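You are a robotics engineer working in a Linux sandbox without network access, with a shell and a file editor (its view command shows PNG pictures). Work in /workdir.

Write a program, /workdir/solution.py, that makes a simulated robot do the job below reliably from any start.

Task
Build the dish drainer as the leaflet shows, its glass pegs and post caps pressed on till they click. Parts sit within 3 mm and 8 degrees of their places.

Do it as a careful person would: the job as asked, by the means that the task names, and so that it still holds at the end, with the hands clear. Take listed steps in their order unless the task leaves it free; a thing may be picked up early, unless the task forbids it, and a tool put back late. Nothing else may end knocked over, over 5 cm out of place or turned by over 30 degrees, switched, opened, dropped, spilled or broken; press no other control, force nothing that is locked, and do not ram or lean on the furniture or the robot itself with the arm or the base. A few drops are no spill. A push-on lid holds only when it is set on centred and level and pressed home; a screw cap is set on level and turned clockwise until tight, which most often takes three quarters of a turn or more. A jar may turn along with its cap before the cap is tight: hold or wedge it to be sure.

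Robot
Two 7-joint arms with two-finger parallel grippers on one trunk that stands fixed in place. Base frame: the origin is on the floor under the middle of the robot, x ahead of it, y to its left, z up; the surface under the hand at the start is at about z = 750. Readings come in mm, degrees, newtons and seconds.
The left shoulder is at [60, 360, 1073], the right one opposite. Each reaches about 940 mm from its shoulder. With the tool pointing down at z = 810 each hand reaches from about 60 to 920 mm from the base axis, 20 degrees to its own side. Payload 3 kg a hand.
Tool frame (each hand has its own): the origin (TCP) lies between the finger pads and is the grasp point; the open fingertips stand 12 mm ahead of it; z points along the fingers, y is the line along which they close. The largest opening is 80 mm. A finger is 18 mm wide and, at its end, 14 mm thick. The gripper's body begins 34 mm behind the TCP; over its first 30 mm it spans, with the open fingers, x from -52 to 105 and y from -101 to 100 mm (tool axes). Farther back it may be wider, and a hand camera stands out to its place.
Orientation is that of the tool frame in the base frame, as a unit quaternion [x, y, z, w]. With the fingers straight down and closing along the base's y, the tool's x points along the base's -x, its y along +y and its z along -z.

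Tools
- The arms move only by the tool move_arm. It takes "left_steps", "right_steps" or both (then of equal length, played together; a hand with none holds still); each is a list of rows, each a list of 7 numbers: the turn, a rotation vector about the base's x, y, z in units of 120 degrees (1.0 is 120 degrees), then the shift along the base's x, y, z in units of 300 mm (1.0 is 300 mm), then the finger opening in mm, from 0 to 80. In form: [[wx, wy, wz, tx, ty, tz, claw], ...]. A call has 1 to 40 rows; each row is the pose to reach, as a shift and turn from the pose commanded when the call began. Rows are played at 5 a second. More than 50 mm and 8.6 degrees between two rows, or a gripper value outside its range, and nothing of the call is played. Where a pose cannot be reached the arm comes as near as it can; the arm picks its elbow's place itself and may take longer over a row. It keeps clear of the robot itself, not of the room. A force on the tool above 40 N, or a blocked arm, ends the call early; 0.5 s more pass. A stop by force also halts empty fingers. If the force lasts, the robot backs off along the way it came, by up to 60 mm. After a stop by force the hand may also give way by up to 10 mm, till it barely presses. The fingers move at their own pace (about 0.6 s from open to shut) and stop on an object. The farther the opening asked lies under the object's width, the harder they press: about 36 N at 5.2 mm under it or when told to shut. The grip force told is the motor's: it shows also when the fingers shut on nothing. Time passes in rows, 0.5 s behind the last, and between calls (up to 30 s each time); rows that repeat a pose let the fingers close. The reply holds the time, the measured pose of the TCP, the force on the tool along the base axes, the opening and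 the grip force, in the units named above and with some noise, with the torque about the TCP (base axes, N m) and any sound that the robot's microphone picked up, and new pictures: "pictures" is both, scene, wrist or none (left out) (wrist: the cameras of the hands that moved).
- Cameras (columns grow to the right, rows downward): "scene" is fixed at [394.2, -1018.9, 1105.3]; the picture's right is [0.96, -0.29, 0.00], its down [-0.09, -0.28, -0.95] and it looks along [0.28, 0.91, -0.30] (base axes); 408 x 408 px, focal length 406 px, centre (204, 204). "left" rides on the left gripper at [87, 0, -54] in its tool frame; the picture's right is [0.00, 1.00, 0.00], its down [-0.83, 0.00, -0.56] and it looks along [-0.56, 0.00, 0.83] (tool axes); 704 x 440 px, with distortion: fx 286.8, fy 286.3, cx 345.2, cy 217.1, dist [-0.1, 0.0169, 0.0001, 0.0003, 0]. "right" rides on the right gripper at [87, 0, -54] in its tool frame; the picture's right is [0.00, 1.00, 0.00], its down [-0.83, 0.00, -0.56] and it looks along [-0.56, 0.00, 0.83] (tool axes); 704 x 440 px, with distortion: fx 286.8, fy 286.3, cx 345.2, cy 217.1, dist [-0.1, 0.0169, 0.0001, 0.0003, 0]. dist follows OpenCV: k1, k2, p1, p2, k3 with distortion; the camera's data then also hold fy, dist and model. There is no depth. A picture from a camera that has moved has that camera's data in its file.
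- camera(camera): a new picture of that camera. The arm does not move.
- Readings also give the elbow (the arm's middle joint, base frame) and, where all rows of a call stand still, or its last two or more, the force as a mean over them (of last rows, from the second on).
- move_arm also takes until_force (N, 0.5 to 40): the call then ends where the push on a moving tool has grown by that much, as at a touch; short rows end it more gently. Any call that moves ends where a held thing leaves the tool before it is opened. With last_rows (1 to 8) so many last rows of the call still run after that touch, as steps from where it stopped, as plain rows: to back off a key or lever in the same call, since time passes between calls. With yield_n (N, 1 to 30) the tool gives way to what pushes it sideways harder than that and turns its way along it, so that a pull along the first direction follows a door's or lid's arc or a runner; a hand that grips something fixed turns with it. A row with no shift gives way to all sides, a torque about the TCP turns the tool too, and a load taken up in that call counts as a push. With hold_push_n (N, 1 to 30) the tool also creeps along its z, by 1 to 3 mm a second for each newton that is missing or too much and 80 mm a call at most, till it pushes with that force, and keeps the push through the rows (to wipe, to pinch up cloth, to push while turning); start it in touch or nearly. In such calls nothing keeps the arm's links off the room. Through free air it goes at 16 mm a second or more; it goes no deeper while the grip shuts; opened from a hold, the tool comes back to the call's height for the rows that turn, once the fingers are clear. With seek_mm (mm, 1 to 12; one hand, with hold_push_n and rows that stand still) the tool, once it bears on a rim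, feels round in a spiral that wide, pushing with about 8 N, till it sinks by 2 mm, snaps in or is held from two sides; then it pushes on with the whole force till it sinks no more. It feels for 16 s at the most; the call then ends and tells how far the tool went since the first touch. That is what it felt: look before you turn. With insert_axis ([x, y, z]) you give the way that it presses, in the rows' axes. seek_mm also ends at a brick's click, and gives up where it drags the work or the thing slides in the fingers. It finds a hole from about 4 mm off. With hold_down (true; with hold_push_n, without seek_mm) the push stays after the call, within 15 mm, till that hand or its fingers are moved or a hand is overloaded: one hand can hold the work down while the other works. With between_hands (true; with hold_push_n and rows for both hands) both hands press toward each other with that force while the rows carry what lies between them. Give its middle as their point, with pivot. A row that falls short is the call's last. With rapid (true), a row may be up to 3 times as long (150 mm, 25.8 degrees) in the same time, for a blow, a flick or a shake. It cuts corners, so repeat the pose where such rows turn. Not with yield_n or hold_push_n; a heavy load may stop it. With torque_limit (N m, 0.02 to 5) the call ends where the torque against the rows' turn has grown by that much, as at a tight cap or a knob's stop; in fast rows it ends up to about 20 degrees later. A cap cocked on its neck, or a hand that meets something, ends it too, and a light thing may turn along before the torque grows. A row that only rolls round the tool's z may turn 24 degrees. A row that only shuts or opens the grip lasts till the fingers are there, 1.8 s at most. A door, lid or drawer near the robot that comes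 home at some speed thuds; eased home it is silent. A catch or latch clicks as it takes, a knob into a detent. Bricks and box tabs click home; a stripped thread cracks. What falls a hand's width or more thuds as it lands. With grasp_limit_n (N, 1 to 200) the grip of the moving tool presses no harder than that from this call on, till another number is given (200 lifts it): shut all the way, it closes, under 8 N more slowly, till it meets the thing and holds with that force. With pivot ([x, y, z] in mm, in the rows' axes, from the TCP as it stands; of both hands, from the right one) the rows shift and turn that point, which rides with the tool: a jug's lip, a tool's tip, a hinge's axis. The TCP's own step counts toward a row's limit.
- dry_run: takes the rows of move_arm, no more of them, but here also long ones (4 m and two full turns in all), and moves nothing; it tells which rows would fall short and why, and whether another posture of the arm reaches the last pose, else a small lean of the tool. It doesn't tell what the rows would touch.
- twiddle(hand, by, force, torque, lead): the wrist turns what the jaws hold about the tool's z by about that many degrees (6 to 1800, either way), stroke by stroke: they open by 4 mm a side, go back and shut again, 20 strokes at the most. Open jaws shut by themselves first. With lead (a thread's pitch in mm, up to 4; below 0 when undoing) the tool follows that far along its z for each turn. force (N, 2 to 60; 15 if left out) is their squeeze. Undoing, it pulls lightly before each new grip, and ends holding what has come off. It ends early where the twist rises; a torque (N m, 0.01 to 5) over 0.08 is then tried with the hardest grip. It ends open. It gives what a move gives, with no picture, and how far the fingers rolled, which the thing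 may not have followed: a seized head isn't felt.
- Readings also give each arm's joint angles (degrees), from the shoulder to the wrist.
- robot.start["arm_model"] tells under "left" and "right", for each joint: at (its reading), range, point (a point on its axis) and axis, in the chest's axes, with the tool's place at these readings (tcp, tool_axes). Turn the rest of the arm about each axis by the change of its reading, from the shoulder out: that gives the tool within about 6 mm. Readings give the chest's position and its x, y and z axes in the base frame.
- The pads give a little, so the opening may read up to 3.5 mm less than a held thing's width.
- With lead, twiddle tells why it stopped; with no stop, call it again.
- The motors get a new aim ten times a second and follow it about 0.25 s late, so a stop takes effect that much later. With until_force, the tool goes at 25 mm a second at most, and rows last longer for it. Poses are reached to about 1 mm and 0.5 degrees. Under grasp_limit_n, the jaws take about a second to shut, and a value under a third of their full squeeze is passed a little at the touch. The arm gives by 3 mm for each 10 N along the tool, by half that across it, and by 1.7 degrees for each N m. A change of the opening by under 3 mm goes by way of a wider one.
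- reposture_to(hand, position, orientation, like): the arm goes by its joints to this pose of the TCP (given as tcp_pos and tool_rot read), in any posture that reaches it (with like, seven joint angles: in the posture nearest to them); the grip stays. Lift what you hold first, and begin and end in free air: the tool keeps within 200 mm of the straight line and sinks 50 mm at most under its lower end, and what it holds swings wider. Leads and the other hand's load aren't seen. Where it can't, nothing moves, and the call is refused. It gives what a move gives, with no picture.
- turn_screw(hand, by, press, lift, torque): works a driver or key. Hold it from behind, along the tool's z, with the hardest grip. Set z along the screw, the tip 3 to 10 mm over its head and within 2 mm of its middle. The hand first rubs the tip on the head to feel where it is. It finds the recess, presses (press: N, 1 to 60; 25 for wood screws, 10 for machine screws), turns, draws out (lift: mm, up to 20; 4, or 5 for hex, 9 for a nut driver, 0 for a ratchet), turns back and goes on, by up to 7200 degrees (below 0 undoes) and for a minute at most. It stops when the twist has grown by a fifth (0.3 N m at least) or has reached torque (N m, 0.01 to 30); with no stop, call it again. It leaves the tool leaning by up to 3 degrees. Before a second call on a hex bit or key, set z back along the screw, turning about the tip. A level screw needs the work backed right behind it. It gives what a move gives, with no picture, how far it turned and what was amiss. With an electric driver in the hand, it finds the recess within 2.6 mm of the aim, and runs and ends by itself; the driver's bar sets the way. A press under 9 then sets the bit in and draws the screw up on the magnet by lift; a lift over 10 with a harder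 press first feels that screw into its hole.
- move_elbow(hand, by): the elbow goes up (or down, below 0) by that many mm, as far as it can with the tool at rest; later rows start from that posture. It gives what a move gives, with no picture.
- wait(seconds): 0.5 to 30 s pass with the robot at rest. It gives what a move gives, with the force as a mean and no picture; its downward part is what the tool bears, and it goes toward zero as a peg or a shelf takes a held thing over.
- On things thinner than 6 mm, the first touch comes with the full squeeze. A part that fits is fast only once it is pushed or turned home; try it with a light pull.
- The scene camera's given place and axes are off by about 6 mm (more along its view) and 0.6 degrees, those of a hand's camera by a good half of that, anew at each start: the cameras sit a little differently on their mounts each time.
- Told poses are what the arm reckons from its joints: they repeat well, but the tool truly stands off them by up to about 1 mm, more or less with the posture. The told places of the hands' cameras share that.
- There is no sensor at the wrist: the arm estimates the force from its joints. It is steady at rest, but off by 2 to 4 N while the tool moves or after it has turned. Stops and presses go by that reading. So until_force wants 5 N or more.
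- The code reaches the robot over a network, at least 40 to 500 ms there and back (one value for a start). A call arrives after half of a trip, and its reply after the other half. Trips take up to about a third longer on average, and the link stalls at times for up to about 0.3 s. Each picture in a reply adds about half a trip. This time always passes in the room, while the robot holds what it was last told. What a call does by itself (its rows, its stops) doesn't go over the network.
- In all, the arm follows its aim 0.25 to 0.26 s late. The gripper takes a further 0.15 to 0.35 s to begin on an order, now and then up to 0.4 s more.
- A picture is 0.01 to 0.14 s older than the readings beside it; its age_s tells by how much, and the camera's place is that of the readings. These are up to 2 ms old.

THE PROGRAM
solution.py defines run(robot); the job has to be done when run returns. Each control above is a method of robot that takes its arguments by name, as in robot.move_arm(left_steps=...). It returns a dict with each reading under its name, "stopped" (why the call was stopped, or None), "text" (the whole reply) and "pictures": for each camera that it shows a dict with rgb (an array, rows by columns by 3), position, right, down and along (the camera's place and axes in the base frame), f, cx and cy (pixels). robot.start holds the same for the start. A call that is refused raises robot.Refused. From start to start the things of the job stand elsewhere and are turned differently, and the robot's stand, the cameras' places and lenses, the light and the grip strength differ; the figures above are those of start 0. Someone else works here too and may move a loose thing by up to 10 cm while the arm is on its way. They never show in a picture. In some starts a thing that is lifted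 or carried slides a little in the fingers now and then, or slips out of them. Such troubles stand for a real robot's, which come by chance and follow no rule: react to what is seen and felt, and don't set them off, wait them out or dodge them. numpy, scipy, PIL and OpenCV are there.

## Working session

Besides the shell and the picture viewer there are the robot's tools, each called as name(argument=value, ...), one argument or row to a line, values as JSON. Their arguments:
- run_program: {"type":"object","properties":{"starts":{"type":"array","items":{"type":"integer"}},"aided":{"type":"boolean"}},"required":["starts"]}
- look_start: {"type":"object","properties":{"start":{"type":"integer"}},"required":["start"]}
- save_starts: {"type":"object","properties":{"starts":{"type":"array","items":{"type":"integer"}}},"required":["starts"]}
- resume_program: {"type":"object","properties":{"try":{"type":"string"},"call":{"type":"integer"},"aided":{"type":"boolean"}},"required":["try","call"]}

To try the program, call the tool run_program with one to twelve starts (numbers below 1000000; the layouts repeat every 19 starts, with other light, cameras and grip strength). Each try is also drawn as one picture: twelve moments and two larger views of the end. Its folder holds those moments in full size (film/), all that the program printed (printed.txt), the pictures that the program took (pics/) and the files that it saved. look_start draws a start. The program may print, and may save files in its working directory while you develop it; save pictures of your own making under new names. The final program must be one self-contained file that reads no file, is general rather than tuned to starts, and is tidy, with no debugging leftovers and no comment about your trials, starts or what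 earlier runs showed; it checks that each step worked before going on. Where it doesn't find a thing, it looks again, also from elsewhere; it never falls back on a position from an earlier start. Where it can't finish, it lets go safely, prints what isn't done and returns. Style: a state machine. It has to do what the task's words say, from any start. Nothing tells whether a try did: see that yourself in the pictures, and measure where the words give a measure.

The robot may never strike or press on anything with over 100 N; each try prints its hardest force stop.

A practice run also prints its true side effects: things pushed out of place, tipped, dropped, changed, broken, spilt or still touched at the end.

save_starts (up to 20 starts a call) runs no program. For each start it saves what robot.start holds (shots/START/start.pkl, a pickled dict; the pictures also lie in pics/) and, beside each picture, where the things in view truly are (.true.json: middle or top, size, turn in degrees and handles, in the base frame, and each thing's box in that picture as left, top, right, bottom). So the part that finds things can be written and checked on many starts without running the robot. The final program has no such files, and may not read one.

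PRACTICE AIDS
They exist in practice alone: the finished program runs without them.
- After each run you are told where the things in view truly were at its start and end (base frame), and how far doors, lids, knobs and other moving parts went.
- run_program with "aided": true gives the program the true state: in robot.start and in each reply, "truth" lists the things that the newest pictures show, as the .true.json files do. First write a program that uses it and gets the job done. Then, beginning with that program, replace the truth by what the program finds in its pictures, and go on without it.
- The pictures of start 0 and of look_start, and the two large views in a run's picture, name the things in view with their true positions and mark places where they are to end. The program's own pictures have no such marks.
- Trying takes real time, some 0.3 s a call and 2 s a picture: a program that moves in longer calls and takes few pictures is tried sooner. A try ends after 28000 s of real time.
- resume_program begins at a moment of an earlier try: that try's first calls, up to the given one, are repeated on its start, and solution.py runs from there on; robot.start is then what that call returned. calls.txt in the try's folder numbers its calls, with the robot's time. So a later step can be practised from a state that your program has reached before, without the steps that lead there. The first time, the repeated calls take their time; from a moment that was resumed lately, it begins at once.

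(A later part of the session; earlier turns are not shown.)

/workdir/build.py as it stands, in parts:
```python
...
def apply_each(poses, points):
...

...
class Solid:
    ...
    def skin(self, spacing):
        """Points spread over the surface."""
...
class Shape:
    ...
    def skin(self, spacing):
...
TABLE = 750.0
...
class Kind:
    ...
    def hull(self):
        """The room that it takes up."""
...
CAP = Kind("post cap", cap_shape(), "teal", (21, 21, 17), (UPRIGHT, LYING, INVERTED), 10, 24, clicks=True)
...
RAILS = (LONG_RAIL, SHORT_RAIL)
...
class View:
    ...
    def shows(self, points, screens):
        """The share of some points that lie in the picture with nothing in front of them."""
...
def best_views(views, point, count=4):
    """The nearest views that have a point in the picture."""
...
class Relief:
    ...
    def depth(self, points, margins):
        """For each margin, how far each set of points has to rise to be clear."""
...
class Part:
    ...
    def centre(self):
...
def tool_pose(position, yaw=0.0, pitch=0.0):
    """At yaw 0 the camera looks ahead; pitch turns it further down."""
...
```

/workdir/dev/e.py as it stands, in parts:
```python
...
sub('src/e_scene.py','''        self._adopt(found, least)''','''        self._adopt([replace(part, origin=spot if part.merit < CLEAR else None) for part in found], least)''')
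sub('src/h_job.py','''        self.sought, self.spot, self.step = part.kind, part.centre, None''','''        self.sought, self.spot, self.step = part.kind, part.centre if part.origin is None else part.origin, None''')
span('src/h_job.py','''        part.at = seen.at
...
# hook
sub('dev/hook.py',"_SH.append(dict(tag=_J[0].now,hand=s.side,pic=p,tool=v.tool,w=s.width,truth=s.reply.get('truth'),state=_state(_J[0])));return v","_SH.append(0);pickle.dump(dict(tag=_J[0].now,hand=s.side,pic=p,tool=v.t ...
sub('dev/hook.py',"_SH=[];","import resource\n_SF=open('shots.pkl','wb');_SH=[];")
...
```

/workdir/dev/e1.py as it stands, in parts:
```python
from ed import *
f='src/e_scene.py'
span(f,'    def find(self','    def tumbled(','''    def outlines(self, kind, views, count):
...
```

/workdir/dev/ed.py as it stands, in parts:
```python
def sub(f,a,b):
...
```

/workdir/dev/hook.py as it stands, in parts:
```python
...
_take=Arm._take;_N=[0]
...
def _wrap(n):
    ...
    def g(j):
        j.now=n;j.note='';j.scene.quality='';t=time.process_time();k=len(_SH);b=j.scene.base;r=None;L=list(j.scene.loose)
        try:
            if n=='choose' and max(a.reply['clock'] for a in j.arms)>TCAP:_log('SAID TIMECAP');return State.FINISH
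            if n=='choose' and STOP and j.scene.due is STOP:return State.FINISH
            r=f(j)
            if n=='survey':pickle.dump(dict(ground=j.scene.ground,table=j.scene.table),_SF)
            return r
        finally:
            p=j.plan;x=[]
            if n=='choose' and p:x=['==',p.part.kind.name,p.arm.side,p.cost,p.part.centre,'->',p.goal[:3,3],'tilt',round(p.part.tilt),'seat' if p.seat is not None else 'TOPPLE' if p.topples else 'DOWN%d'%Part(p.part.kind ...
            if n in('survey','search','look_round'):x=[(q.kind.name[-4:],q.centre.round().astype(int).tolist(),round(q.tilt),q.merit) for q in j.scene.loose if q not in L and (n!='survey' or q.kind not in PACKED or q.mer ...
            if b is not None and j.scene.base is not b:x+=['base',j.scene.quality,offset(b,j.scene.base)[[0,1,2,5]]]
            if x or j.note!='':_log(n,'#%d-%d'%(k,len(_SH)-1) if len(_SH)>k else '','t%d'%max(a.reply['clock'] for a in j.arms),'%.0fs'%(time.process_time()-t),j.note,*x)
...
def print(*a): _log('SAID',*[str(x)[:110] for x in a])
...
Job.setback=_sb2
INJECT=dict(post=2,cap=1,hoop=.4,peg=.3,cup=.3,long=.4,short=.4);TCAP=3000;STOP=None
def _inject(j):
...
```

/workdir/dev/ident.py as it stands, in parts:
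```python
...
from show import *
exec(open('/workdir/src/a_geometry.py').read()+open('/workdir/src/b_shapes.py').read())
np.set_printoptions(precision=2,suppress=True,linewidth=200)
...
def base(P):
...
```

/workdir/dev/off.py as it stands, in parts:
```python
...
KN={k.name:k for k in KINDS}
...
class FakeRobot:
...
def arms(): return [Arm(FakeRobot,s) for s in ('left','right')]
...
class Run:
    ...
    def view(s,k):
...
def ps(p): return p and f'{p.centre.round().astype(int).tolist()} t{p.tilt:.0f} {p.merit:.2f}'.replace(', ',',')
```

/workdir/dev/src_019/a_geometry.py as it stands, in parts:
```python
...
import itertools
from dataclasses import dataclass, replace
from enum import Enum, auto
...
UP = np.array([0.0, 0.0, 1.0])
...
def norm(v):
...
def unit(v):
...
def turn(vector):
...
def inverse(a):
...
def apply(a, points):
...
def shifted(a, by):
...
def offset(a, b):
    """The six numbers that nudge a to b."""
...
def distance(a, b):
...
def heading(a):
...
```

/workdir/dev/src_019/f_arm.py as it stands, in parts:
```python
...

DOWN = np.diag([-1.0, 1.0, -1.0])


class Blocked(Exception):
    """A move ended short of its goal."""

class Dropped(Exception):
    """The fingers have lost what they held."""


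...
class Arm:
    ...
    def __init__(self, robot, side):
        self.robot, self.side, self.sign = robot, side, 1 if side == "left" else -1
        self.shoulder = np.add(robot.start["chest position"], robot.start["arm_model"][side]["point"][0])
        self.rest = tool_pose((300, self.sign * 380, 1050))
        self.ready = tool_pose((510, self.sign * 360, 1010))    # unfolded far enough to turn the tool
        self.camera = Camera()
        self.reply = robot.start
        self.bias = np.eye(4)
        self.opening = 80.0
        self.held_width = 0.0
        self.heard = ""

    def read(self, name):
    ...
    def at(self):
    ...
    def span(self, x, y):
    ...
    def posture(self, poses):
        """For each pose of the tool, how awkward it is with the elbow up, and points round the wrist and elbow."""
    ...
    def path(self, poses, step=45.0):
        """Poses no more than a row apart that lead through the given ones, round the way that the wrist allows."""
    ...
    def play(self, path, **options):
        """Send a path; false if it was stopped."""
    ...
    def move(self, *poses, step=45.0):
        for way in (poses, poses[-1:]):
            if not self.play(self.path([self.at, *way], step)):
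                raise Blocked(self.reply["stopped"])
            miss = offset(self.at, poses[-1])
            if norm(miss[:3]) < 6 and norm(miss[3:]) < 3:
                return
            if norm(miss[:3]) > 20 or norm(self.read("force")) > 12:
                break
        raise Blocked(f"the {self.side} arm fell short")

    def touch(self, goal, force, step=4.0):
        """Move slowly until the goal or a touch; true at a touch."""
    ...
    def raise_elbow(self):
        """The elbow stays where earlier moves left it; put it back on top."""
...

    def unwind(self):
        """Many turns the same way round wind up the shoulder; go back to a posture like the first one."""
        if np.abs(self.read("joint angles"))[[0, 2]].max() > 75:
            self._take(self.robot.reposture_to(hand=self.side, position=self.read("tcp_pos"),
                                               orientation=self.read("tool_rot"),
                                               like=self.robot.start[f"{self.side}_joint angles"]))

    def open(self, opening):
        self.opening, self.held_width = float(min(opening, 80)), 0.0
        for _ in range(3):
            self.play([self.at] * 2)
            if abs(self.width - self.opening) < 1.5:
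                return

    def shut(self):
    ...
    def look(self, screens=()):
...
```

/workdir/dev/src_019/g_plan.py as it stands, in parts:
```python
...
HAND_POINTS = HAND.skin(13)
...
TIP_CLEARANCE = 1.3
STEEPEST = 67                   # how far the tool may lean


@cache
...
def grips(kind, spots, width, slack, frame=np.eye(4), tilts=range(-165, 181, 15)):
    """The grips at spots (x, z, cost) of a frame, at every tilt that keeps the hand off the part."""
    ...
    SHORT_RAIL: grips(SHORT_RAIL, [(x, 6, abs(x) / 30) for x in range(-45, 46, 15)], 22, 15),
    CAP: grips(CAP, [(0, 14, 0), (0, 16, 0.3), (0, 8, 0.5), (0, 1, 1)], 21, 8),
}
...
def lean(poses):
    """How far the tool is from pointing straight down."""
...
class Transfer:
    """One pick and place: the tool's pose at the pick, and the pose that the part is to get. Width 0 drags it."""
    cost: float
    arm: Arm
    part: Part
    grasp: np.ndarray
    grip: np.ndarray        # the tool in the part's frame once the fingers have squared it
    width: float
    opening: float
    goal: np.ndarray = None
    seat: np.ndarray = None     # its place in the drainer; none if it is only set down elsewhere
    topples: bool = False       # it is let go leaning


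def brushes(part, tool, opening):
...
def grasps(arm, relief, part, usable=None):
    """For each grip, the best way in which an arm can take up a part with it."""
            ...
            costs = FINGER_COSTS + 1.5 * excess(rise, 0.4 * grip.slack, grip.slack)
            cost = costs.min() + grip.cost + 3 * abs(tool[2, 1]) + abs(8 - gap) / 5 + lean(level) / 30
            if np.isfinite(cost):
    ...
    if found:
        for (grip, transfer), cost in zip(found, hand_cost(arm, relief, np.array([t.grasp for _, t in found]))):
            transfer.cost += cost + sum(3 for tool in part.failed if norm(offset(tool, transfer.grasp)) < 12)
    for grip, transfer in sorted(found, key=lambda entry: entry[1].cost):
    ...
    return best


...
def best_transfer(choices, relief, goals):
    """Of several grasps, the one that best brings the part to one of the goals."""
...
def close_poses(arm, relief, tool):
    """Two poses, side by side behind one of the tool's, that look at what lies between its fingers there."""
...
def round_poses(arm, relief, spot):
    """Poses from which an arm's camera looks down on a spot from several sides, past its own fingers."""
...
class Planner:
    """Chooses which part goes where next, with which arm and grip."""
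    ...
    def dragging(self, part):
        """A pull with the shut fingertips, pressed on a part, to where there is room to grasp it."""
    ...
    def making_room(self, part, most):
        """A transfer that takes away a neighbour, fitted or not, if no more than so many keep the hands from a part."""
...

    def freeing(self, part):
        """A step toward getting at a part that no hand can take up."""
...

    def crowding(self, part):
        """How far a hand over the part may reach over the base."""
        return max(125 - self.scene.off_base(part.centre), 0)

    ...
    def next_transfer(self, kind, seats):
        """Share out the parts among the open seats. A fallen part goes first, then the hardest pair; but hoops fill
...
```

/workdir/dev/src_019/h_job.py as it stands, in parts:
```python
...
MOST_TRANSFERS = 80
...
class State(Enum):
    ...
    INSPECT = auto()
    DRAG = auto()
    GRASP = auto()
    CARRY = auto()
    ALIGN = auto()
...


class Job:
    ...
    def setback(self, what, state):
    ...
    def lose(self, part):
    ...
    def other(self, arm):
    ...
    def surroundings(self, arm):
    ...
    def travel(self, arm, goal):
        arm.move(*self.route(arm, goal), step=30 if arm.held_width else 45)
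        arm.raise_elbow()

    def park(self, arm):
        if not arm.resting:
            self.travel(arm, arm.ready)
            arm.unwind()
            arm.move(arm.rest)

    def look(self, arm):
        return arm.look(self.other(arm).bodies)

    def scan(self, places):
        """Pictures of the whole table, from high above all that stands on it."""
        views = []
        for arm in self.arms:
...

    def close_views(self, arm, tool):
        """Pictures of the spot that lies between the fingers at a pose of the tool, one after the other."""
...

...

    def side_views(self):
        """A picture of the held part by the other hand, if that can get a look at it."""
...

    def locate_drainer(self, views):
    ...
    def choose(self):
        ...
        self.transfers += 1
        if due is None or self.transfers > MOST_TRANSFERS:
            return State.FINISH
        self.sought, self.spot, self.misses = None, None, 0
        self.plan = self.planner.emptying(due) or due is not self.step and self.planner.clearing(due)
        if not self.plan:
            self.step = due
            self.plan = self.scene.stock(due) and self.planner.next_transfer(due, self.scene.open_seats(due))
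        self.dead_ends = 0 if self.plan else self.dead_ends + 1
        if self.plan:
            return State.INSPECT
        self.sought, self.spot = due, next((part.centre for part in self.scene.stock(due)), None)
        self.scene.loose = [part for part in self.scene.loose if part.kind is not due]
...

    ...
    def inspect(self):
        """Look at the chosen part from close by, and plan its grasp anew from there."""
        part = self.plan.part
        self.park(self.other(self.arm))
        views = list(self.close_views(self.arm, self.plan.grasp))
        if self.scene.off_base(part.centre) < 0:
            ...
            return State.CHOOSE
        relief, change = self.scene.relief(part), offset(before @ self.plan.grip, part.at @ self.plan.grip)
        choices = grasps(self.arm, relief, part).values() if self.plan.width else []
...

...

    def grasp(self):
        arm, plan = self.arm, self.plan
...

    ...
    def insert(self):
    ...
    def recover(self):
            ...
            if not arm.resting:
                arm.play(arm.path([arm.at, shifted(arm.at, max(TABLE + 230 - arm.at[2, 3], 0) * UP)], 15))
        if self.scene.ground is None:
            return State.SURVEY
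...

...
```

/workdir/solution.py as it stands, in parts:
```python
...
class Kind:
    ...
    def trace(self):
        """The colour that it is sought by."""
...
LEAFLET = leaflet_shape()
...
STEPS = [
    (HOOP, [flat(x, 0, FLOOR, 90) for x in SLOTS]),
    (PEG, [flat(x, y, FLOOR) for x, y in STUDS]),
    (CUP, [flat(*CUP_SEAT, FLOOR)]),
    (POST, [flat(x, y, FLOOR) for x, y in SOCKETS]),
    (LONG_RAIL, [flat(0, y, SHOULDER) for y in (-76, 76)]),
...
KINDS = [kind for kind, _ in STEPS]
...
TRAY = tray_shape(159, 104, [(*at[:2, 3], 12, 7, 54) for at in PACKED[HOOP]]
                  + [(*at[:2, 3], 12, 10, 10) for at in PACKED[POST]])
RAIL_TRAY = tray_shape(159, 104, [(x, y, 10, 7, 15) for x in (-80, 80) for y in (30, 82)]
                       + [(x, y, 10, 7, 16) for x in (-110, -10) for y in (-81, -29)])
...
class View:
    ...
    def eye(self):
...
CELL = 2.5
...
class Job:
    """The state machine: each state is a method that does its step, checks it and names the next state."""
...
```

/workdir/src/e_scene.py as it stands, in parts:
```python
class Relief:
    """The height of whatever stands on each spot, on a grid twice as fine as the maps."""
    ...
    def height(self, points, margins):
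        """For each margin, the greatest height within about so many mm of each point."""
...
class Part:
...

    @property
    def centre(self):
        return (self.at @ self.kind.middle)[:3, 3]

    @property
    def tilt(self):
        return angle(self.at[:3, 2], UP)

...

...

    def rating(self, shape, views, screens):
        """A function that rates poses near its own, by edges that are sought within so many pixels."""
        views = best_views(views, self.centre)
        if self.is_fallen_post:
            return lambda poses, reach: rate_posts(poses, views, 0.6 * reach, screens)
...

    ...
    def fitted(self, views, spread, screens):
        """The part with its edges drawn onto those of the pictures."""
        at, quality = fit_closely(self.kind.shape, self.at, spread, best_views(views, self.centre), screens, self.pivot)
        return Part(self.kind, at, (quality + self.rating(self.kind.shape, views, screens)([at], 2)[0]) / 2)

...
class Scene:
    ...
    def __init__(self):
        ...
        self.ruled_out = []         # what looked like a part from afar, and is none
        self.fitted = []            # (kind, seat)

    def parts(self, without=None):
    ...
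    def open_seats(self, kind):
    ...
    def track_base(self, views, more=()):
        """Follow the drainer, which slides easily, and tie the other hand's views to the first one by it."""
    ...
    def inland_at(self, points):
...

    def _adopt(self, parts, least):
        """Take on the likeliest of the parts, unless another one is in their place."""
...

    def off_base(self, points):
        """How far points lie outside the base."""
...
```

View /workdir/view/a.png

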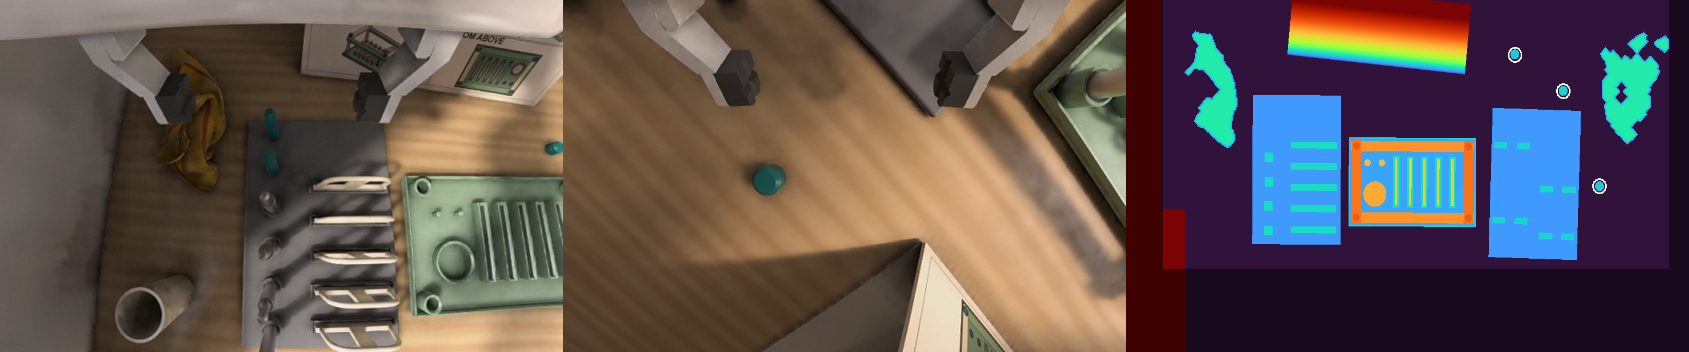

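```bash
cd /workdir; export OMP_NUM_THREADS=1; head -22 src/a_geometry.py; python - <<'E'
import sys;sys.path.insert(0,'dev')
from ed import *
sub('src/f_arm.py','''class Dropped(Exception):''','''class OutOfReach(Blocked):
    """It did so because of the arm's own limits."""


class Dropped(Exception):''')
sub('src/f_arm.py','''            if norm(miss[:3]) > 20 or norm(self.read("force")) > 12:
                break
        raise Blocked(f"the {self.side} arm fell short")''','''            if norm(self.read("force")) > 10:
                raise Blocked(f"the {self.side} hand met something")
            if norm(miss[:3]) > 20:
                break
        raise OutOfReach(f"the {self.side} arm fell short")''')
span('src/f_arm.py','    def unwind(self):','    def open(','''    def unwind(self):
        """Go by the joints to a posture like the first one."""
        self._take(self.robot.reposture_to(hand=self.side, position=self.ready[:3, 3].tolist(),
                                           orientation=Rotation.from_matrix(DOWN).as_quat().tolist(),
                                           like=self.robot.start[f"{self.side}_joint angles"]))

    def retire(self):
        """From the ready pose to the one of rest."""
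        if self.winding > WOUND_UP:
            self.unwind()
        self.move(self.rest)

''')
sub('src/f_arm.py','''    @property
    def bodies(self):''','''    @property
    def winding(self):
        """How far the shoulder is wound up, as it gets by many turns the same way round."""
        return np.abs(self.read("joint angles"))[[0, 2]].max()

    @property
    def bodies(self):''')
sub('src/f_arm.py','''DOWN = np.diag([-1.0, 1.0, -1.0])
''','''DOWN = np.diag([-1.0, 1.0, -1.0])
WOUND_UP, WOUND_TIGHT = 75, 155
''')
sub('src/h_job.py','''            self.travel(arm, arm.ready)
            arm.unwind()
            arm.move(arm.rest)
''','''            self.travel(arm, arm.ready)
            arm.retire()

    def prepare(self):
        """Get the other arm out of the way, and the chosen one into a fresh posture."""
        self.park(self.other(self.arm))
        if self.arm.winding > WOUND_UP:
            self.travel(self.arm, self.arm.ready)
            self.arm.unwind()
''')
sub('src/h_job.py','''            arm.raise_elbow()
            arm.unwind()
            arm.move(arm.rest)
''','''            arm.raise_elbow()
            arm.retire()
''')
span('src/h_job.py','    def close_views(','    def side_views(','''    def look_from(self, arm, at):
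        """A picture from a pose, or from as near to it as the arm gets."""
        with suppress(OutOfReach):
            self.travel(arm, at)
        return self.look(arm)

    def close_views(self, arm, tool):
        """Pictures of the spot that lies between the fingers at a pose of the tool, one after the other."""
        return (self.look_from(arm, at) for at in close_poses(arm, self.surroundings(arm), tool))

    def views_round(self, arm, spot):
        """Pictures of a spot from above, from several sides."""
        return [self.look_from(arm, at) for at in round_poses(arm, self.surroundings(arm), spot)]

''')
sub('src/h_job.py','''        part = self.plan.part
        self.park(self.other(self.arm))
''','''        part = self.plan.part
        self.prepare()
''')
sub('src/h_job.py','''        relief, change = self.scene.relief(part), offset(''','''        if neighbour := self.scene.displaced(views, part):
            self.scene.loose.remove(neighbour)
            self.lose(neighbour)
            return self.setback(f"a {neighbour.kind.name} has been moved", State.LOOK_ROUND)
        relief, change = self.scene.relief(part), offset(''')
sub('src/h_job.py','''                arm.play(arm.path([arm.at, shifted(arm.at, max(TABLE + 230 - arm.at[2, 3], 0) * UP)], 15))
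''','''                height = TABLE + (300 if arm.winding > WOUND_TIGHT else 230)
                arm.play(arm.path([arm.at, shifted(arm.at, max(height - arm.at[2, 3], 0) * UP)], 15))
            if arm.winding > WOUND_TIGHT:
                with suppress(self.robot.Refused):
                    arm.unwind()
''')
sub('src/h_job.py','''        if due is None or self.transfers > MOST_TRANSFERS:
            return State.FINISH
        self.sought, self.spot, self.misses = None, None, 0
''','''        self.sought, self.spot, self.misses = None, None, 0
        if self.transfers > MOST_TRANSFERS:
            return State.FINISH
        if due is None:
            self.plan = self.planner.hauling([-self.scene.hauled]) if norm(self.scene.hauled) > 20 else None
            return State.HAUL if self.plan else State.FINISH
''')
sub('src/h_job.py','''        if self.plan:
            return State.INSPECT
''','''        if self.plan:
            return State.HAUL if self.plan.hauls else State.INSPECT
''')
sub('src/h_job.py','''    DRAG = auto()
''','''    DRAG = auto()
    HAUL = auto()
''')
sub('src/h_job.py','''    def grasp(self):''','''    def haul(self):
        """Slide the whole drainer over the table, by a part that is fitted in it."""
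        arm, plan, scene = self.arm, self.plan, self.scene
        handle, way = inverse(scene.base) @ plan.grasp, (plan.goal - plan.part.at)[:3, 3]
        self.prepare()
        scene.track_base(list(self.close_views(arm, plan.grasp)))
        grasp = scene.base @ handle
        arm.open(plan.opening)
        self.travel(arm, shifted(grasp, 40 * UP))
        if not arm.touch(grasp, 8):
            arm.shut()
            arm.touch(shifted(grasp, way), 25)
        arm.open(plan.opening)
        gone = (arm.at - grasp)[:3, 3] * (1, 1, 0)
        scene.base, scene.hauled = shifted(scene.base, gone), scene.hauled + gone
        arm.move(shifted(arm.at, 40 * UP), step=8)
        if self.locate_drainer(self.views_round(arm, scene.base[:3, 3])) and norm(gone - way) < 15:
            return State.CHOOSE
        return self.setback("the drainer did not slide as meant", State.CHOOSE)

    def grasp(self):''')
sub('src/e_scene.py','''        self.fitted = []            # (kind, seat)
''','''        self.doubted = []           # spots at which a part seemed to be gone
        self.fitted = []            # (kind, seat)
        self.hauled = np.zeros(3)   # how far the drainer has been slid from its place
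''')
sub('src/e_scene.py','''    def _adopt(self, parts, least):''','''    def displaced(self, views, but):
        """Another loose part that ought to show well in the pictures and does not, if there is one."""
        for part in self.loose:
            if part is not but and all(norm(part.centre - spot) > 10 for spot in self.doubted):
                screens, points = self.bodies(part), apply(part.at, part.kind.hull.skin(8))
                near = [view for view in views if distance(view.eye, part.at) < 350 and view.shows(points, screens) > 0.7]
                if near and part.fitted(near, (1.5,) * 6, screens).merit < 0.33:
                    self.doubted.append(part.centre)
                    return part
        return None

    def _adopt(self, parts, least):''')
sub('src/e_scene.py','''    def rating(self, shape, views, screens):
        """A function that rates poses near its own, by edges that are sought within so many pixels."""
        views = best_views(views, self.centre)
''','''    def shown_in(self, views):
        """The views that show it best; of a rail, one end will do."""
        return best_views(views, self.centre) or views * (self.kind in RAILS)

    def rating(self, shape, views, screens):
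        """A function that rates poses near its own, by edges that are sought within so many pixels."""
        views = self.shown_in(views)
''')
sub('src/e_scene.py','spread, best_views(views, self.centre), screens, self.pivot)','spread, self.shown_in(views), screens, self.pivot)')
sub('src/g_plan.py','''    topples: bool = False       # it is let go leaning
''','''    topples: bool = False       # it is let go leaning
    hauls: bool = False         # it stays in its seat and takes the drainer along
''')
sub('src/g_plan.py','''            transfer.cost += cost + sum(3 for tool in part.failed if norm(offset(tool, transfer.grasp)) < 12)''','''            failures = sum(norm(offset(tool, transfer.grasp)) < 12 for tool in part.failed)
            transfer.cost += cost + (3 * failures if failures < 3 else np.inf)''')
span('src/g_plan.py','    def freeing(','    def crowding(','''    def hauling(self, ways):
        """A pull on a fitted part that slides the drainer along the first of some ways that is free."""
        scene, trial = self.scene, copy.copy(self.scene)
        outside = [(part.kind.hull, part.at) for part in scene.loose if scene.off_base(part.centre) > 0]
        around = Relief(scene.ground, [*scene.trays, *scene.leaflet, *outside])
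        sole = apply(scene.base, np.mgrid[-147:148:7, -92:93:8, 10:11].reshape(3, -1).T)
        for way in ways:
            if (around.height(sole + np.linspace(0, way, 9)[1:, None], [0]).max() > TABLE + 4
                    or scene.inland_at(sole + way).min() < 10):
                continue
            found = []
            for kind, seat in scene.fitted:
                trial.base, trial.fitted = scene.base, [entry for entry in scene.fitted if entry[1] is not seat]
                handle = Part(kind, scene.base @ seat)
                choices = self.choices(trial.relief(), handle)
                for choice in choices:
                    lever = abs(np.cross((choice.grasp - scene.base)[:3, 3], unit(way))[2])
                    choice.cost += lever / 15 + 5 * kind.is_round
                trial.base = shifted(scene.base, way)
                found.append(best_transfer(choices, trial.relief(), shifted(handle.at, way)[None]))
            if any(found):
                return replace(min(found, key=cost_of), hauls=True)
        return None

    def giving_way(self, part):
        """A pull that slides the drainer away from a part that lies beside it."""
        def cost(way):
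            trial = copy.copy(self.scene)
            trial.base = shifted(trial.base, way - 8 * unit(way))
            return norm(way) / 40 + min(map(cost_of, self.choices(trial.relief(part), part)), default=np.inf)

        if self.scene.off_base(part.centre) < 0:
            return None
        ways = np.array([length * turn((0, 0, heading(self.scene.base) + yaw))[:, 0]
                         for length in range(40, 141, 20) for yaw in range(0, 360, 90)])
        costs = np.array([cost(way) for way in ways])
        return self.hauling(ways[np.argsort(costs)[:np.isfinite(costs).sum()]])

    def freeing(self, part):
        """A step toward getting at a part that no hand can take up."""
        return (self.making_room(part, 1 + part.moves) or self.dragging(part) or self.giving_way(part)
                or self.making_room(part, np.inf))

''')
sub('src/a_geometry.py','from dataclasses import','from contextlib import suppress\nfrom dataclasses import')
sub('dev/hook.py',"'seat' if p.seat is not None else","'HAUL' if p.hauls else 'seat' if p.seat is not None else")
E
cat > dev/t.py <<'E'
from off import *
for n,k in (('144',166),('148',190),('151',174)):
    R=Run('019_start'+n);sc=R.scene(k+2);c=sc.loose[-1];A=arms();P=Planner(sc,A);t=time.time()
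    p=P.freeing(c);print(n,'%.0fs'%(time.time()-t),p and (p.hauls,p.arm.side,p.part.kind.name,round(p.cost,1),p.grasp[:3,3],(p.goal-p.part.at)[:3,3],lean(p.grasp)),sc.inland_at(sc.base[:3,3]))
    if p:
        w=(p.goal-p.part.at)[:3,3];sc.base=shifted(sc.base,w);q=P.next_transfer(CAP,sc.open_seats(CAP));print('  ',ps(q.part),q.cost,q.seat is not None,lean(q.grasp));sc.loose=[]
        p=P.hauling([-w]);print('  back',p and p.grasp[:3,3])
E
python dev/t.py
```

```text
import copy
import itertools
from dataclasses import dataclass, replace
from enum import Enum, auto
from functools import cache, cached_property

import cv2
import numpy as np
from scipy import ndimage
from scipy.optimize import linear_sum_assignment
from scipy.spatial.transform import Rotation

# ---------------------------------------------------------------- poses (4 x 4, mm, degrees)

UP = np.array([0.0, 0.0, 1.0])


def dot(u, v):
    return np.einsum("...i,...i", u, v)


def norm(v):
144 5s None 233.59375
148 31s (True, 'left', 'long rail', np.float64(1.2), array([598.76,  -5.75, 851.24]), array([-79.77,   6.12,   0.  ]), np.float64(0.006362098201242552)) 224.6875
   [808,-22,757] t0 0.71 3.6876783969277325 True 14.999996648679682
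  back [519.     0.37 851.24]
151 30s (True, 'left', 'long rail', np.float64(1.2), array([702.82, 143.13, 850.85]), array([-80.  ,  -0.05,   0.  ]), np.float64(0.053748148144413775)) 226.71875
   [799,82,757] t0 0.81 2.2541737227900716 True 14.999973535890383
  back [622.82 143.09 850.85]
```

```bash
cd /workdir; export OMP_NUM_THREADS=1; cat > dev/t.py <<'E'
from off import *
R=Run('019_start144');sc=R.scene(168);c=sc.loose[-1];A=arms();P=Planner(sc,A)
print(c.at[:3,2],[a.span(*c.centre[:2]) for a in A])
sc.base=shifted(sc.base,(-130,0,0));rel=sc.relief(c);print(len(P.choices(rel,c)),P.dragging(c) is not None)
L=sc.leaflet;sc.leaflet=[];rel=sc.relief(c);print([(t.arm.side,round(t.cost,1),t.grasp[:3,2]) for t in P.choices(rel,c)][:4])
E
python dev/t.py; cat dev/drops.py
```

```text
[-0.99  0.16  0.02] [np.float64(837.6720613105424), np.float64(829.2009324110327)]
0 True
[]
from off import *
from multiprocessing import Pool
def lay(sc,kind,posture,x,y,yaw,rng):
    at=kind.resting(posture,x,y,TABLE,yaw);rel=Relief(sc.ground,sc.bodies());d=rel.depth(apply(at,kind.hull.skin(4)),[0])[0]
    return noisy(kind,shifted(at,d*UP),rng),d
def noisy(kind,at,rng): return nudged(at@kind.middle,rng.normal(size=6)*[.4,.4,.4,.7,.7,.7])@inverse(kind.middle)
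def case(ki,n):
    rng=np.random.default_rng(n*10+ki);kind=KINDS[ki];sc=scene_of(int(rng.integers(19))).when_due(kind);seats=sc.open_seats(kind);st=sc.stock(kind)
    for i in rng.permutation(len(seats))[:rng.integers(len(seats))]: sc.mark_fitted(sc.stock(kind)[0],seats[i])
    p=sc.stock(kind)[0];sc.loose.remove(p)
    while True:
        u=rng.random();xy=(p.centre*u+(1-u)*(sc.base@sc.open_seats(kind)[0])[:3,3])[:2]+rng.normal(size=2)*45
        po=int(rng.integers(len(kind.postures)) if kind in (CUP,CAP,*RAILS) else 1)
        at,d=lay(sc,kind,kind.postures[po],*xy,rng.random()*360,rng)
        if d<(26 if kind not in RAILS else 100):break
    p=Part(kind,at);sc.loose.append(p);return sc,p,rng,f'{kind.name[-4:]}{n} {"ULI"[po]} {xy.round().astype(int).tolist()} h{d:.0f} ob{sc.off_base(p.centre):.0f}:'
def one(a):
    sc,p,rng,o=case(*a);kind=p.kind;P=Planner(sc,arms());t0=time.time();ok=False
    for step in range(14):
        due=next(k for k in KINDS if sc.open_seats(k))
        t=P.emptying(due) or P.next_transfer(due,sc.open_seats(due))
        if not t:o+=' NONE';break
        mine=t.part is p;sc.loose.remove(t.part)
        o+=' '+('' if mine else '~'+t.part.kind.name[-4:])+t.arm.side[0]+(f'{t.cost:.0f}/{lean(t.grasp):.0f}>{lean(t.goal@t.grip):.0f}' if mine else '')
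        if t.seat is not None:
            sc.fitted.append((t.part.kind,t.seat))
            if mine: ok=True;break
            continue
        g=t.goal
        if t.topples:
            k=np.argmax(np.abs(g[2,:3])*[0,kind is HOOP,kind in RAILS]) if not kind.is_round else None
            c=Part(kind,g).centre
            if k is None:
                z=g[:3,2];tz=UP*np.sign(z[2]) if kind is CAP and abs(z[2])>.7 else unit(z*[1,1,0]);Rm=swing(z,tz)@g[:3,:3];h=kind.size[2]/2 if abs(tz[2])>.5 else kind.size[0]/2
            else: Rm=swing(g[:3,k]*np.sign(g[2,k]),UP)@g[:3,:3];h=kind.size[k]/2
            g=pose((*c[:2],sc.relief().height(c,[0])[0]+h),Rm)@inverse(kind.middle)
        q=Part(t.part.kind,noisy(t.part.kind,g,rng),moves=t.part.moves+1);sc.loose.append(q);o+='['+('drag' if not t.width else 'T' if t.topples else '')+('L' if q.tilt>45 else 'U')+']'
        if mine:p=q
    return a[0],ok,step+1,time.time()-t0,o
if __name__=='__main__':
    ks=[int(c) for c in sys.argv[1]];N=int(sys.argv[2]);R=[];[R.append(x) or open("cache/drops.log","a").write(x[4]+" %.0fs\n"%x[3]) for x in Pool(2).imap(one,[(k,n) for k in ks for n in range(N)])]
    for k in ks:
        r=[x for x in R if x[0]==k];print(KINDS[k].name,sum(x[1] for x in r),'/',len(r),'steps %.1f tmax %.0f'%(np.mean([x[2] for x in r]),max(x[3] for x in r)))
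        for x in r:
            if not x[1] or len(sys.argv)>3:print('  ',x[4][:170],'%.0fs'%x[3])
```

```bash
cd /workdir; export OMP_NUM_THREADS=1; python - <<'E'
import sys;sys.path.insert(0,'dev')
from ed import *
span('src/g_plan.py','    def giving_way(','    def freeing(','''    def giving_way(self, part):
        """A pull that slides the drainer away from a part that lies beside it."""
        if not 0 < self.crowding(part) < CROWDED:
            return None
        trial, ways = copy.copy(self.scene), []
        for length, yaw in itertools.product(range(40, 141, 20), range(0, 360, 90)):
            way = turn((0, 0, heading(self.scene.base) + yaw))[:, 0]
            trial.base = shifted(self.scene.base, (length - 8) * way)
            if (room := trial.off_base(part.centre)) > self.scene.off_base(part.centre) + 20:
                cost = min(map(cost_of, self.choices(trial.relief(part), part)), default=40 - room / 10)
                ways.append((cost + length / 40, length * way))
        return self.hauling([way for _, way in sorted(ways, key=lambda entry: entry[0])])

''')
sub('src/g_plan.py','return max(125 - self.scene.off_base','return max(CROWDED - self.scene.off_base')
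sub('src/g_plan.py','''STEEPEST = 67                   # how far the tool may lean
''','''STEEPEST = 67                   # how far the tool may lean
CROWDED = 125                   # how far from the base the hand is out of its way
''')
sub('src/g_plan.py','            for kind, seat in scene.fitted:\n                trial.base','            for kind, seat in [entry for entry in scene.fitted if not entry[0].is_round][-5:]:\n                trial.base')
sub('src/g_plan.py','''                    lever = abs(np.cross((choice.grasp - scene.base)[:3, 3], unit(way))[2])
                    choice.cost += lever / 15 + 5 * kind.is_round
''','''                    choice.cost += abs(np.cross((choice.grasp - scene.base)[:3, 3], unit(way))[2]) / 15
''')
sub('src/g_plan.py','''    CAP: grips(CAP, [(0, 14, 0), (0, 16, 0.3), (0, 8, 0.5), (0, 1, 1)], 21, 8),''','''    CAP: (grips(CAP, [(0, 14, 0), (0, 16, 0.3), (0, 8, 0.5), (0, 1, 1)], 21, 8)
          + grips(CAP, [(0, 14, 0.2)], 21, 8, tilts=(-111, -69, -21, 21, 69, 111))),''')
E
cat > dev/t.py <<'E'
from off import *
R=Run('019_start147');sc=R.scene(185);c=R.part(185,sc)
a=arms()[1];rel=sc.relief(c)
for g,t in grasps(a,rel,c).items():print(round(t.cost,1),lean(t.grasp).round(),t.grasp[:3,2],t.grasp[:3,0])
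for p in (0,-8,-15,-18,-21,-24):
    T=tool_pose(c.centre+6*UP,10,p)[None];print(p,a.posture(T)[0],rel.depth(apply_each(T,HAND_POINTS),(6,12,22)).ravel())
for n,k in (('144',166),('148',190)):
    R=Run('019_start'+n);sc=R.scene(k+2);c=sc.loose[-1];A=arms();P=Planner(sc,A);t=time.time()
    p=P.freeing(c);print(n,'%.0fs'%(time.time()-t),p and (p.hauls,p.arm.side,p.part.kind.name,round(p.cost,1),p.grasp[:3,3],(p.goal-p.part.at)[:3,3]))
    if p:
        w=(p.goal-p.part.at)[:3,3];sc.base=shifted(sc.base,w);q=P.next_transfer(CAP,sc.open_seats(CAP));print('  ',ps(q.part),q.cost,q.seat is not None,lean(q.grasp),q.width)
E
python dev/t.py
```

```text
5.6 45.0 [ 0.51  0.49 -0.71] [0.51 0.49 0.71]
5.9 45.0 [ 0.51  0.49 -0.71] [0.51 0.49 0.71]
8.5 45.0 [ 0.51  0.49 -0.71] [0.51 0.49 0.71]
0 [inf] [20.27 45.44 69.35]
-8 [inf] [-2.83 32.09 58.16]
-15 [inf] [-14.73  19.47  47.91]
-18 [inf] [-8.84 -8.84 45.24]
-21 [inf] [-2.95 -2.95 38.15]
-24 [inf] [ 2.94  2.94 33.55]
144 4s (True, 'left', 'long rail', np.float64(1.2), array([607.59, 144.45, 851.22]), array([-119.96,   -3.21,    0.  ]))
   [812,-10,757] t89 0.80 0 False 24.99999999999999 0
148 22s (True, 'left', 'long rail', np.float64(1.2), array([598.76,  -5.75, 851.24]), array([-79.77,   6.12,   0.  ]))
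   [808,-22,757] t0 0.71 3.6876783969277325 True 14.999996648679682 21
```

```bash
cd /workdir; export OMP_NUM_THREADS=1; python - <<'E'
import sys;sys.path.insert(0,'dev')
from ed import *
sub('src/g_plan.py','''    CAP: (grips(CAP, [(0, 14, 0), (0, 16, 0.3), (0, 8, 0.5), (0, 1, 1)], 21, 8)
          + grips(CAP, [(0, 14, 0.2)], 21, 8, tilts=(-111, -69, -21, 21, 69, 111))),''','''    CAP: grips(CAP, [(0, 14, 0), (0, 16, 0.3), (0, 8, 0.5), (0, 1, 1)], 21, 8),''')
sub('dev/hook.py','INJECT=dict(post=2,cap=1,hoop=.4,peg=.3,cup=.3,long=.4,short=.4);TCAP=3000','INJECT={};TCAP=4000')
sub('src/f_arm.py','like=self.robot.start[f"{self.side}_joint angles"]))','like=self.first_angles))')
sub('src/f_arm.py','''        self.bias = np.eye(4)
''','''        self.first_angles = self.read("joint angles")
        self.bias = np.eye(4)
''')
E
cat > dev/mkresume.py <<'E'
# mkresume.py RUN[:k_loose] ... : appends end-of-run states to solution.py, for resume_program at the run's last call
from off import *
import base64,zlib
B={}
for a in sys.argv[1:]:
    n,*k=a.split(':');R=Run(n);st=R.sh[-1]['state']
    if k:st['loose']=R.sh[int(k[0])]['state']['loose'][-1:]
    last=open(f'/workdir/runs/{n}/calls.txt').read().strip().split('\n')[-1];t=float(open(f'/workdir/runs/{n}/trace.txt').read().strip().split('\n')[-1].split()[0])
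    print(n,last[:60],t,[(l[0],l[1][:3,3].round()) for l in st['loose']],len(st['fitted']));B[t]=(st,R.D['ground'].astype(np.float32),R.D['table'])
s0={k:FakeRobot.start[k] for k in('arm_model','chest position','left_joint angles','right_joint angles')}
open('/workdir/solution.py','a').write(f'''
import base64,zlib
_B,_S0=pickle.loads(zlib.decompress(base64.b64decode({base64.b64encode(zlib.compress(pickle.dumps((B,s0))))!r})))
def _restore(j):
    j.now='restore';t,g,tb=_B[min(_B,key=lambda t:abs(t-j.robot.start['clock']))];sc=j.scene;KN={{k.name:k for k in KINDS}}
    sc.base,sc.ground,sc.table=t['base'],g,tb;sc.inland=(ndimage.distance_transform_edt(tb)*CELL).astype(np.float32)
    sc.trays=list(zip((TRAY,RAIL_TRAY),t['trays']));sc.leaflet=[(LEAFLET,a) for a in t['leaflet']];sc.loose=[Part(KN[n],a,m,mv) for n,a,m,mv in t['loose']]
    sc.fitted=[(KN[n],dict(STEPS)[KN[n]][i]) for n,i in t['fitted']]
    for a in j.arms:a.camera.mount,a.camera.wood=t['cams'][a.side];a.first_angles=_S0[a.side+'_joint angles']
    return State.CHOOSE
Job.survey=_restore;_run=run
def run(robot):
    for k in('arm_model','chest position'):robot.start.setdefault(k,_S0[k])
    _run(robot)
''')
E
./mk.sh; python dev/mkresume.py 019_start144:168 019_start147 019_start148:192 019_start151:176
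```

```text
019_start144 865 1713.0 s move_arm 1713.0 [('post cap', array([820., -11., 757.]))] 18
019_start147 924 2240.4 s move_arm 2240.4 [('post cap', array([ 831., -350.,  750.])), ('post cap', array([ 908., -236.,  749.])), ('post cap', array([ 628., -435.,  750.]))] 16
019_start148 892 1880.9 s move_arm 1880.9 [('post cap', array([808., -22., 749.]))] 19
019_start151 793 1655.0 s move_arm 1655.0 [('post cap', array([799.,  82., 749.]))] 19
```

resume_program(
  try="019_start148",
  call=892,
)

```text
start 148: the program ran to its end; ended at 2166 s after 130 calls; force stops 1, the hardest at 45 N; side effects: none; picture: runs/020_start148/film.png
truly, at the start (base frame, mm): drainer base middle [676.0, -11.0, 766.0], turned -94.0 degrees; plate hoop middle [537.0, 256.0, 795.0], turned -5.0 degrees; plate hoop middle [582.0, 252.0, 795.0], turned -5.0 degrees; plate hoop middle [627.0, 249.0, 795.0], turned -5.0 degrees; plate hoop middle [672.0, 245.0, 795.0], turned -5.0 degrees; plate hoop middle [716.0, 242.0, 795.0], turned -5.0 degrees; cutlery cup middle [787.0, 269.0, 802.0], turned 90.0 degrees; corner post middle [544.0, 362.0, 817.0], turned 85.0 degrees; corner post middle [595.0, 358.0, 817.0], turned 85.0 degrees; corner post middle [647.0, 353.0, 817.0], turned 85.0 degrees; corner post middle [699.0, 349.0, 817.0], turned 85.0 degrees; long rail middle [586.0, -232.0, 772.0], turned 7.0 degrees; short rail middle [665.0, -389.0, 770.0], turned 66.0 degrees; long rail middle [640.0, -288.0, 772.0], turned 0.0 degrees; short rail middle [526.0, -475.0, 766.0], turned -3.0 degrees; glass peg middle [751.0, 345.0, 798.0], turned 85.0 degrees
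truly, at the end (base frame, mm): drainer base middle [605.0, -5.0, 766.0], turned -94.0 degrees; plate hoop middle [613.0, 88.0, 797.0], turned 86.0 degrees; plate hoop middle [610.0, 56.0, 797.0], turned 86.0 degrees; plate hoop middle [608.0, 22.0, 797.0], turned 86.0 degrees; plate hoop middle [606.0, -10.0, 797.0], turned -94.0 degrees; plate hoop middle [603.0, -43.0, 797.0], turned -94.0 degrees; cutlery cup middle [626.0, -95.0, 804.0], turned -53.0 degrees; corner post middle [691.0, 121.0, 819.0], turned 7.0 degrees; corner post middle [539.0, 132.0, 819.0], turned -41.0 degrees; corner post middle [520.0, -131.0, 819.0], turned 52.0 degrees; corner post middle [672.0, -142.0, 819.0], turned -172.0 degrees; long rail middle [682.0, -11.0, 851.0], turned 86.0 degrees; short rail middle [596.0, -137.0, 863.0], turned 86.0 degrees; long rail middle [529.0, 1.0, 851.0], turned 86.0 degrees; short rail middle [615.0, 127.0, 863.0], turned 86.0 degrees; glass peg middle [558.0, -109.0, 800.0], turned -3.0 degrees
rss 313 cpu 86 pics 44 fitted 19 setbacks 5
```

resume_program(
  try="019_start147",
  call=924,
)

```text
start 147: the program ran to its end; ended at 2911 s after 314 calls; force stops 0; side effects: drainer cap0 on the floor; picture: runs/021_start147/film.png
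truly, at the start (base frame, mm): drainer base middle [636.0, 5.0, 766.0], turned 90.0 degrees; plate hoop middle [535.0, 238.0, 795.0], turned 0.0 degrees; plate hoop middle [580.0, 238.0, 795.0], turned 0.0 degrees; plate hoop middle [625.0, 238.0, 795.0], turned 0.0 degrees; plate hoop middle [670.0, 238.0, 795.0], turned 0.0 degrees; plate hoop middle [715.0, 238.0, 795.0], turned 0.0 degrees; cutlery cup middle [570.0, 474.0, 794.0], turned -31.0 degrees; corner post middle [533.0, 344.0, 817.0], turned 90.0 degrees; corner post middle [585.0, 344.0, 817.0], turned 90.0 degrees; corner post middle [637.0, 344.0, 817.0], turned 90.0 degrees; corner post middle [689.0, 344.0, 817.0], turned 90.0 degrees; long rail middle [636.0, -200.0, 772.0], turned -2.0 degrees; short rail middle [615.0, -304.0, 772.0], turned -82.0 degrees; long rail middle [634.0, -252.0, 772.0], turned -2.0 degrees; short rail middle [577.0, -458.0, 760.0], turned 22.0 degrees; glass peg middle [741.0, 343.0, 798.0], turned 90.0 degrees
truly, at the end (base frame, mm): drainer base middle [636.0, 5.0, 766.0], turned 90.0 degrees; plate hoop middle [635.0, -89.0, 797.0], turned 90.0 degrees; plate hoop middle [636.0, 11.0, 797.0], turned 90.0 degrees; plate hoop middle [636.0, 43.0, 797.0], turned -90.0 degrees; plate hoop middle [636.0, -22.0, 797.0], turned 90.0 degrees; plate hoop middle [637.0, -56.0, 797.0], turned 90.0 degrees; cutlery cup middle [611.0, 94.0, 804.0], turned 109.0 degrees; corner post middle [711.0, -127.0, 819.0], turned 176.0 degrees; corner post middle [714.0, 137.0, 819.0], turned -153.0 degrees; corner post middle [562.0, 138.0, 820.0], turned 30.0 degrees; corner post middle [559.0, -126.0, 820.0], turned 13.0 degrees; long rail middle [560.0, 6.0, 851.0], turned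 89.0 degrees; short rail middle [635.0, -127.0, 863.0], turned -90.0 degrees; long rail middle [713.0, 4.0, 851.0], turned -90.0 degrees; short rail middle [637.0, 138.0, 863.0], turned 90.0 degrees; glass peg middle [677.0, 111.0, 800.0], turned -86.0 degrees
rss 441 cpu 141 pics 87 fitted 19 setbacks 5
```

resume_program(
  try="019_start144",
  call=865,
)

```text
start 144: the program ran to its end; ended at 2378 s after 307 calls; force stops 0; side effects: drainer cap2 on the floor; picture: runs/022_start144/film.png
truly, at the start (base frame, mm): drainer base middle [683.0, 147.0, 766.0], turned -89.0 degrees; plate hoop middle [535.0, 388.0, 795.0], turned 1.0 degrees; plate hoop middle [580.0, 388.0, 795.0], turned 1.0 degrees; plate hoop middle [625.0, 389.0, 795.0], turned 1.0 degrees; plate hoop middle [670.0, 389.0, 795.0], turned 1.0 degrees; plate hoop middle [715.0, 390.0, 795.0], turned 1.0 degrees; cutlery cup middle [869.0, 360.0, 794.0], turned 19.0 degrees; corner post middle [532.0, 494.0, 817.0], turned 91.0 degrees; corner post middle [584.0, 494.0, 817.0], turned 91.0 degrees; corner post middle [636.0, 495.0, 817.0], turned 91.0 degrees; corner post middle [688.0, 496.0, 817.0], turned 91.0 degrees; long rail middle [655.0, -61.0, 772.0], turned 0.0 degrees; short rail middle [559.0, -313.0, 756.0], turned -76.0 degrees; long rail middle [655.0, -113.0, 772.0], turned 0.0 degrees; short rail middle [561.0, -178.0, 772.0], turned 110.0 degrees; glass peg middle [740.0, 496.0, 798.0], turned 91.0 degrees
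truly, at the end (base frame, mm): drainer base middle [571.0, 144.0, 766.0], turned -88.0 degrees; plate hoop middle [568.0, 237.0, 797.0], turned -88.0 degrees; plate hoop middle [569.0, 205.0, 797.0], turned -88.0 degrees; plate hoop middle [570.0, 172.0, 797.0], turned -88.0 degrees; plate hoop middle [572.0, 139.0, 797.0], turned -88.0 degrees; plate hoop middle [573.0, 106.0, 797.0], turned -88.0 degrees; cutlery cup middle [600.0, 57.0, 804.0], turned -32.0 degrees; corner post middle [651.0, 15.0, 819.0], turned 136.0 degrees; corner post middle [642.0, 278.0, 819.0], turned 136.0 degrees; corner post middle [499.0, 9.0, 820.0], turned 126.0 degrees; corner post middle [491.0, 273.0, 819.0], turned -77.0 degrees; long rail middle [494.0, 142.0, 851.0], turned 92.0 degrees; short rail middle [576.0, 12.0, 863.0], turned -88.0 degrees; long rail middle [648.0, 146.0, 851.0], turned -88.0 degrees; short rail middle [567.0, 276.0, 863.0], turned -88.0 degrees; glass peg middle [534.0, 36.0, 800.0], turned -152.0 degrees
rss 432 cpu 157 pics 98 fitted 19 setbacks 1
```

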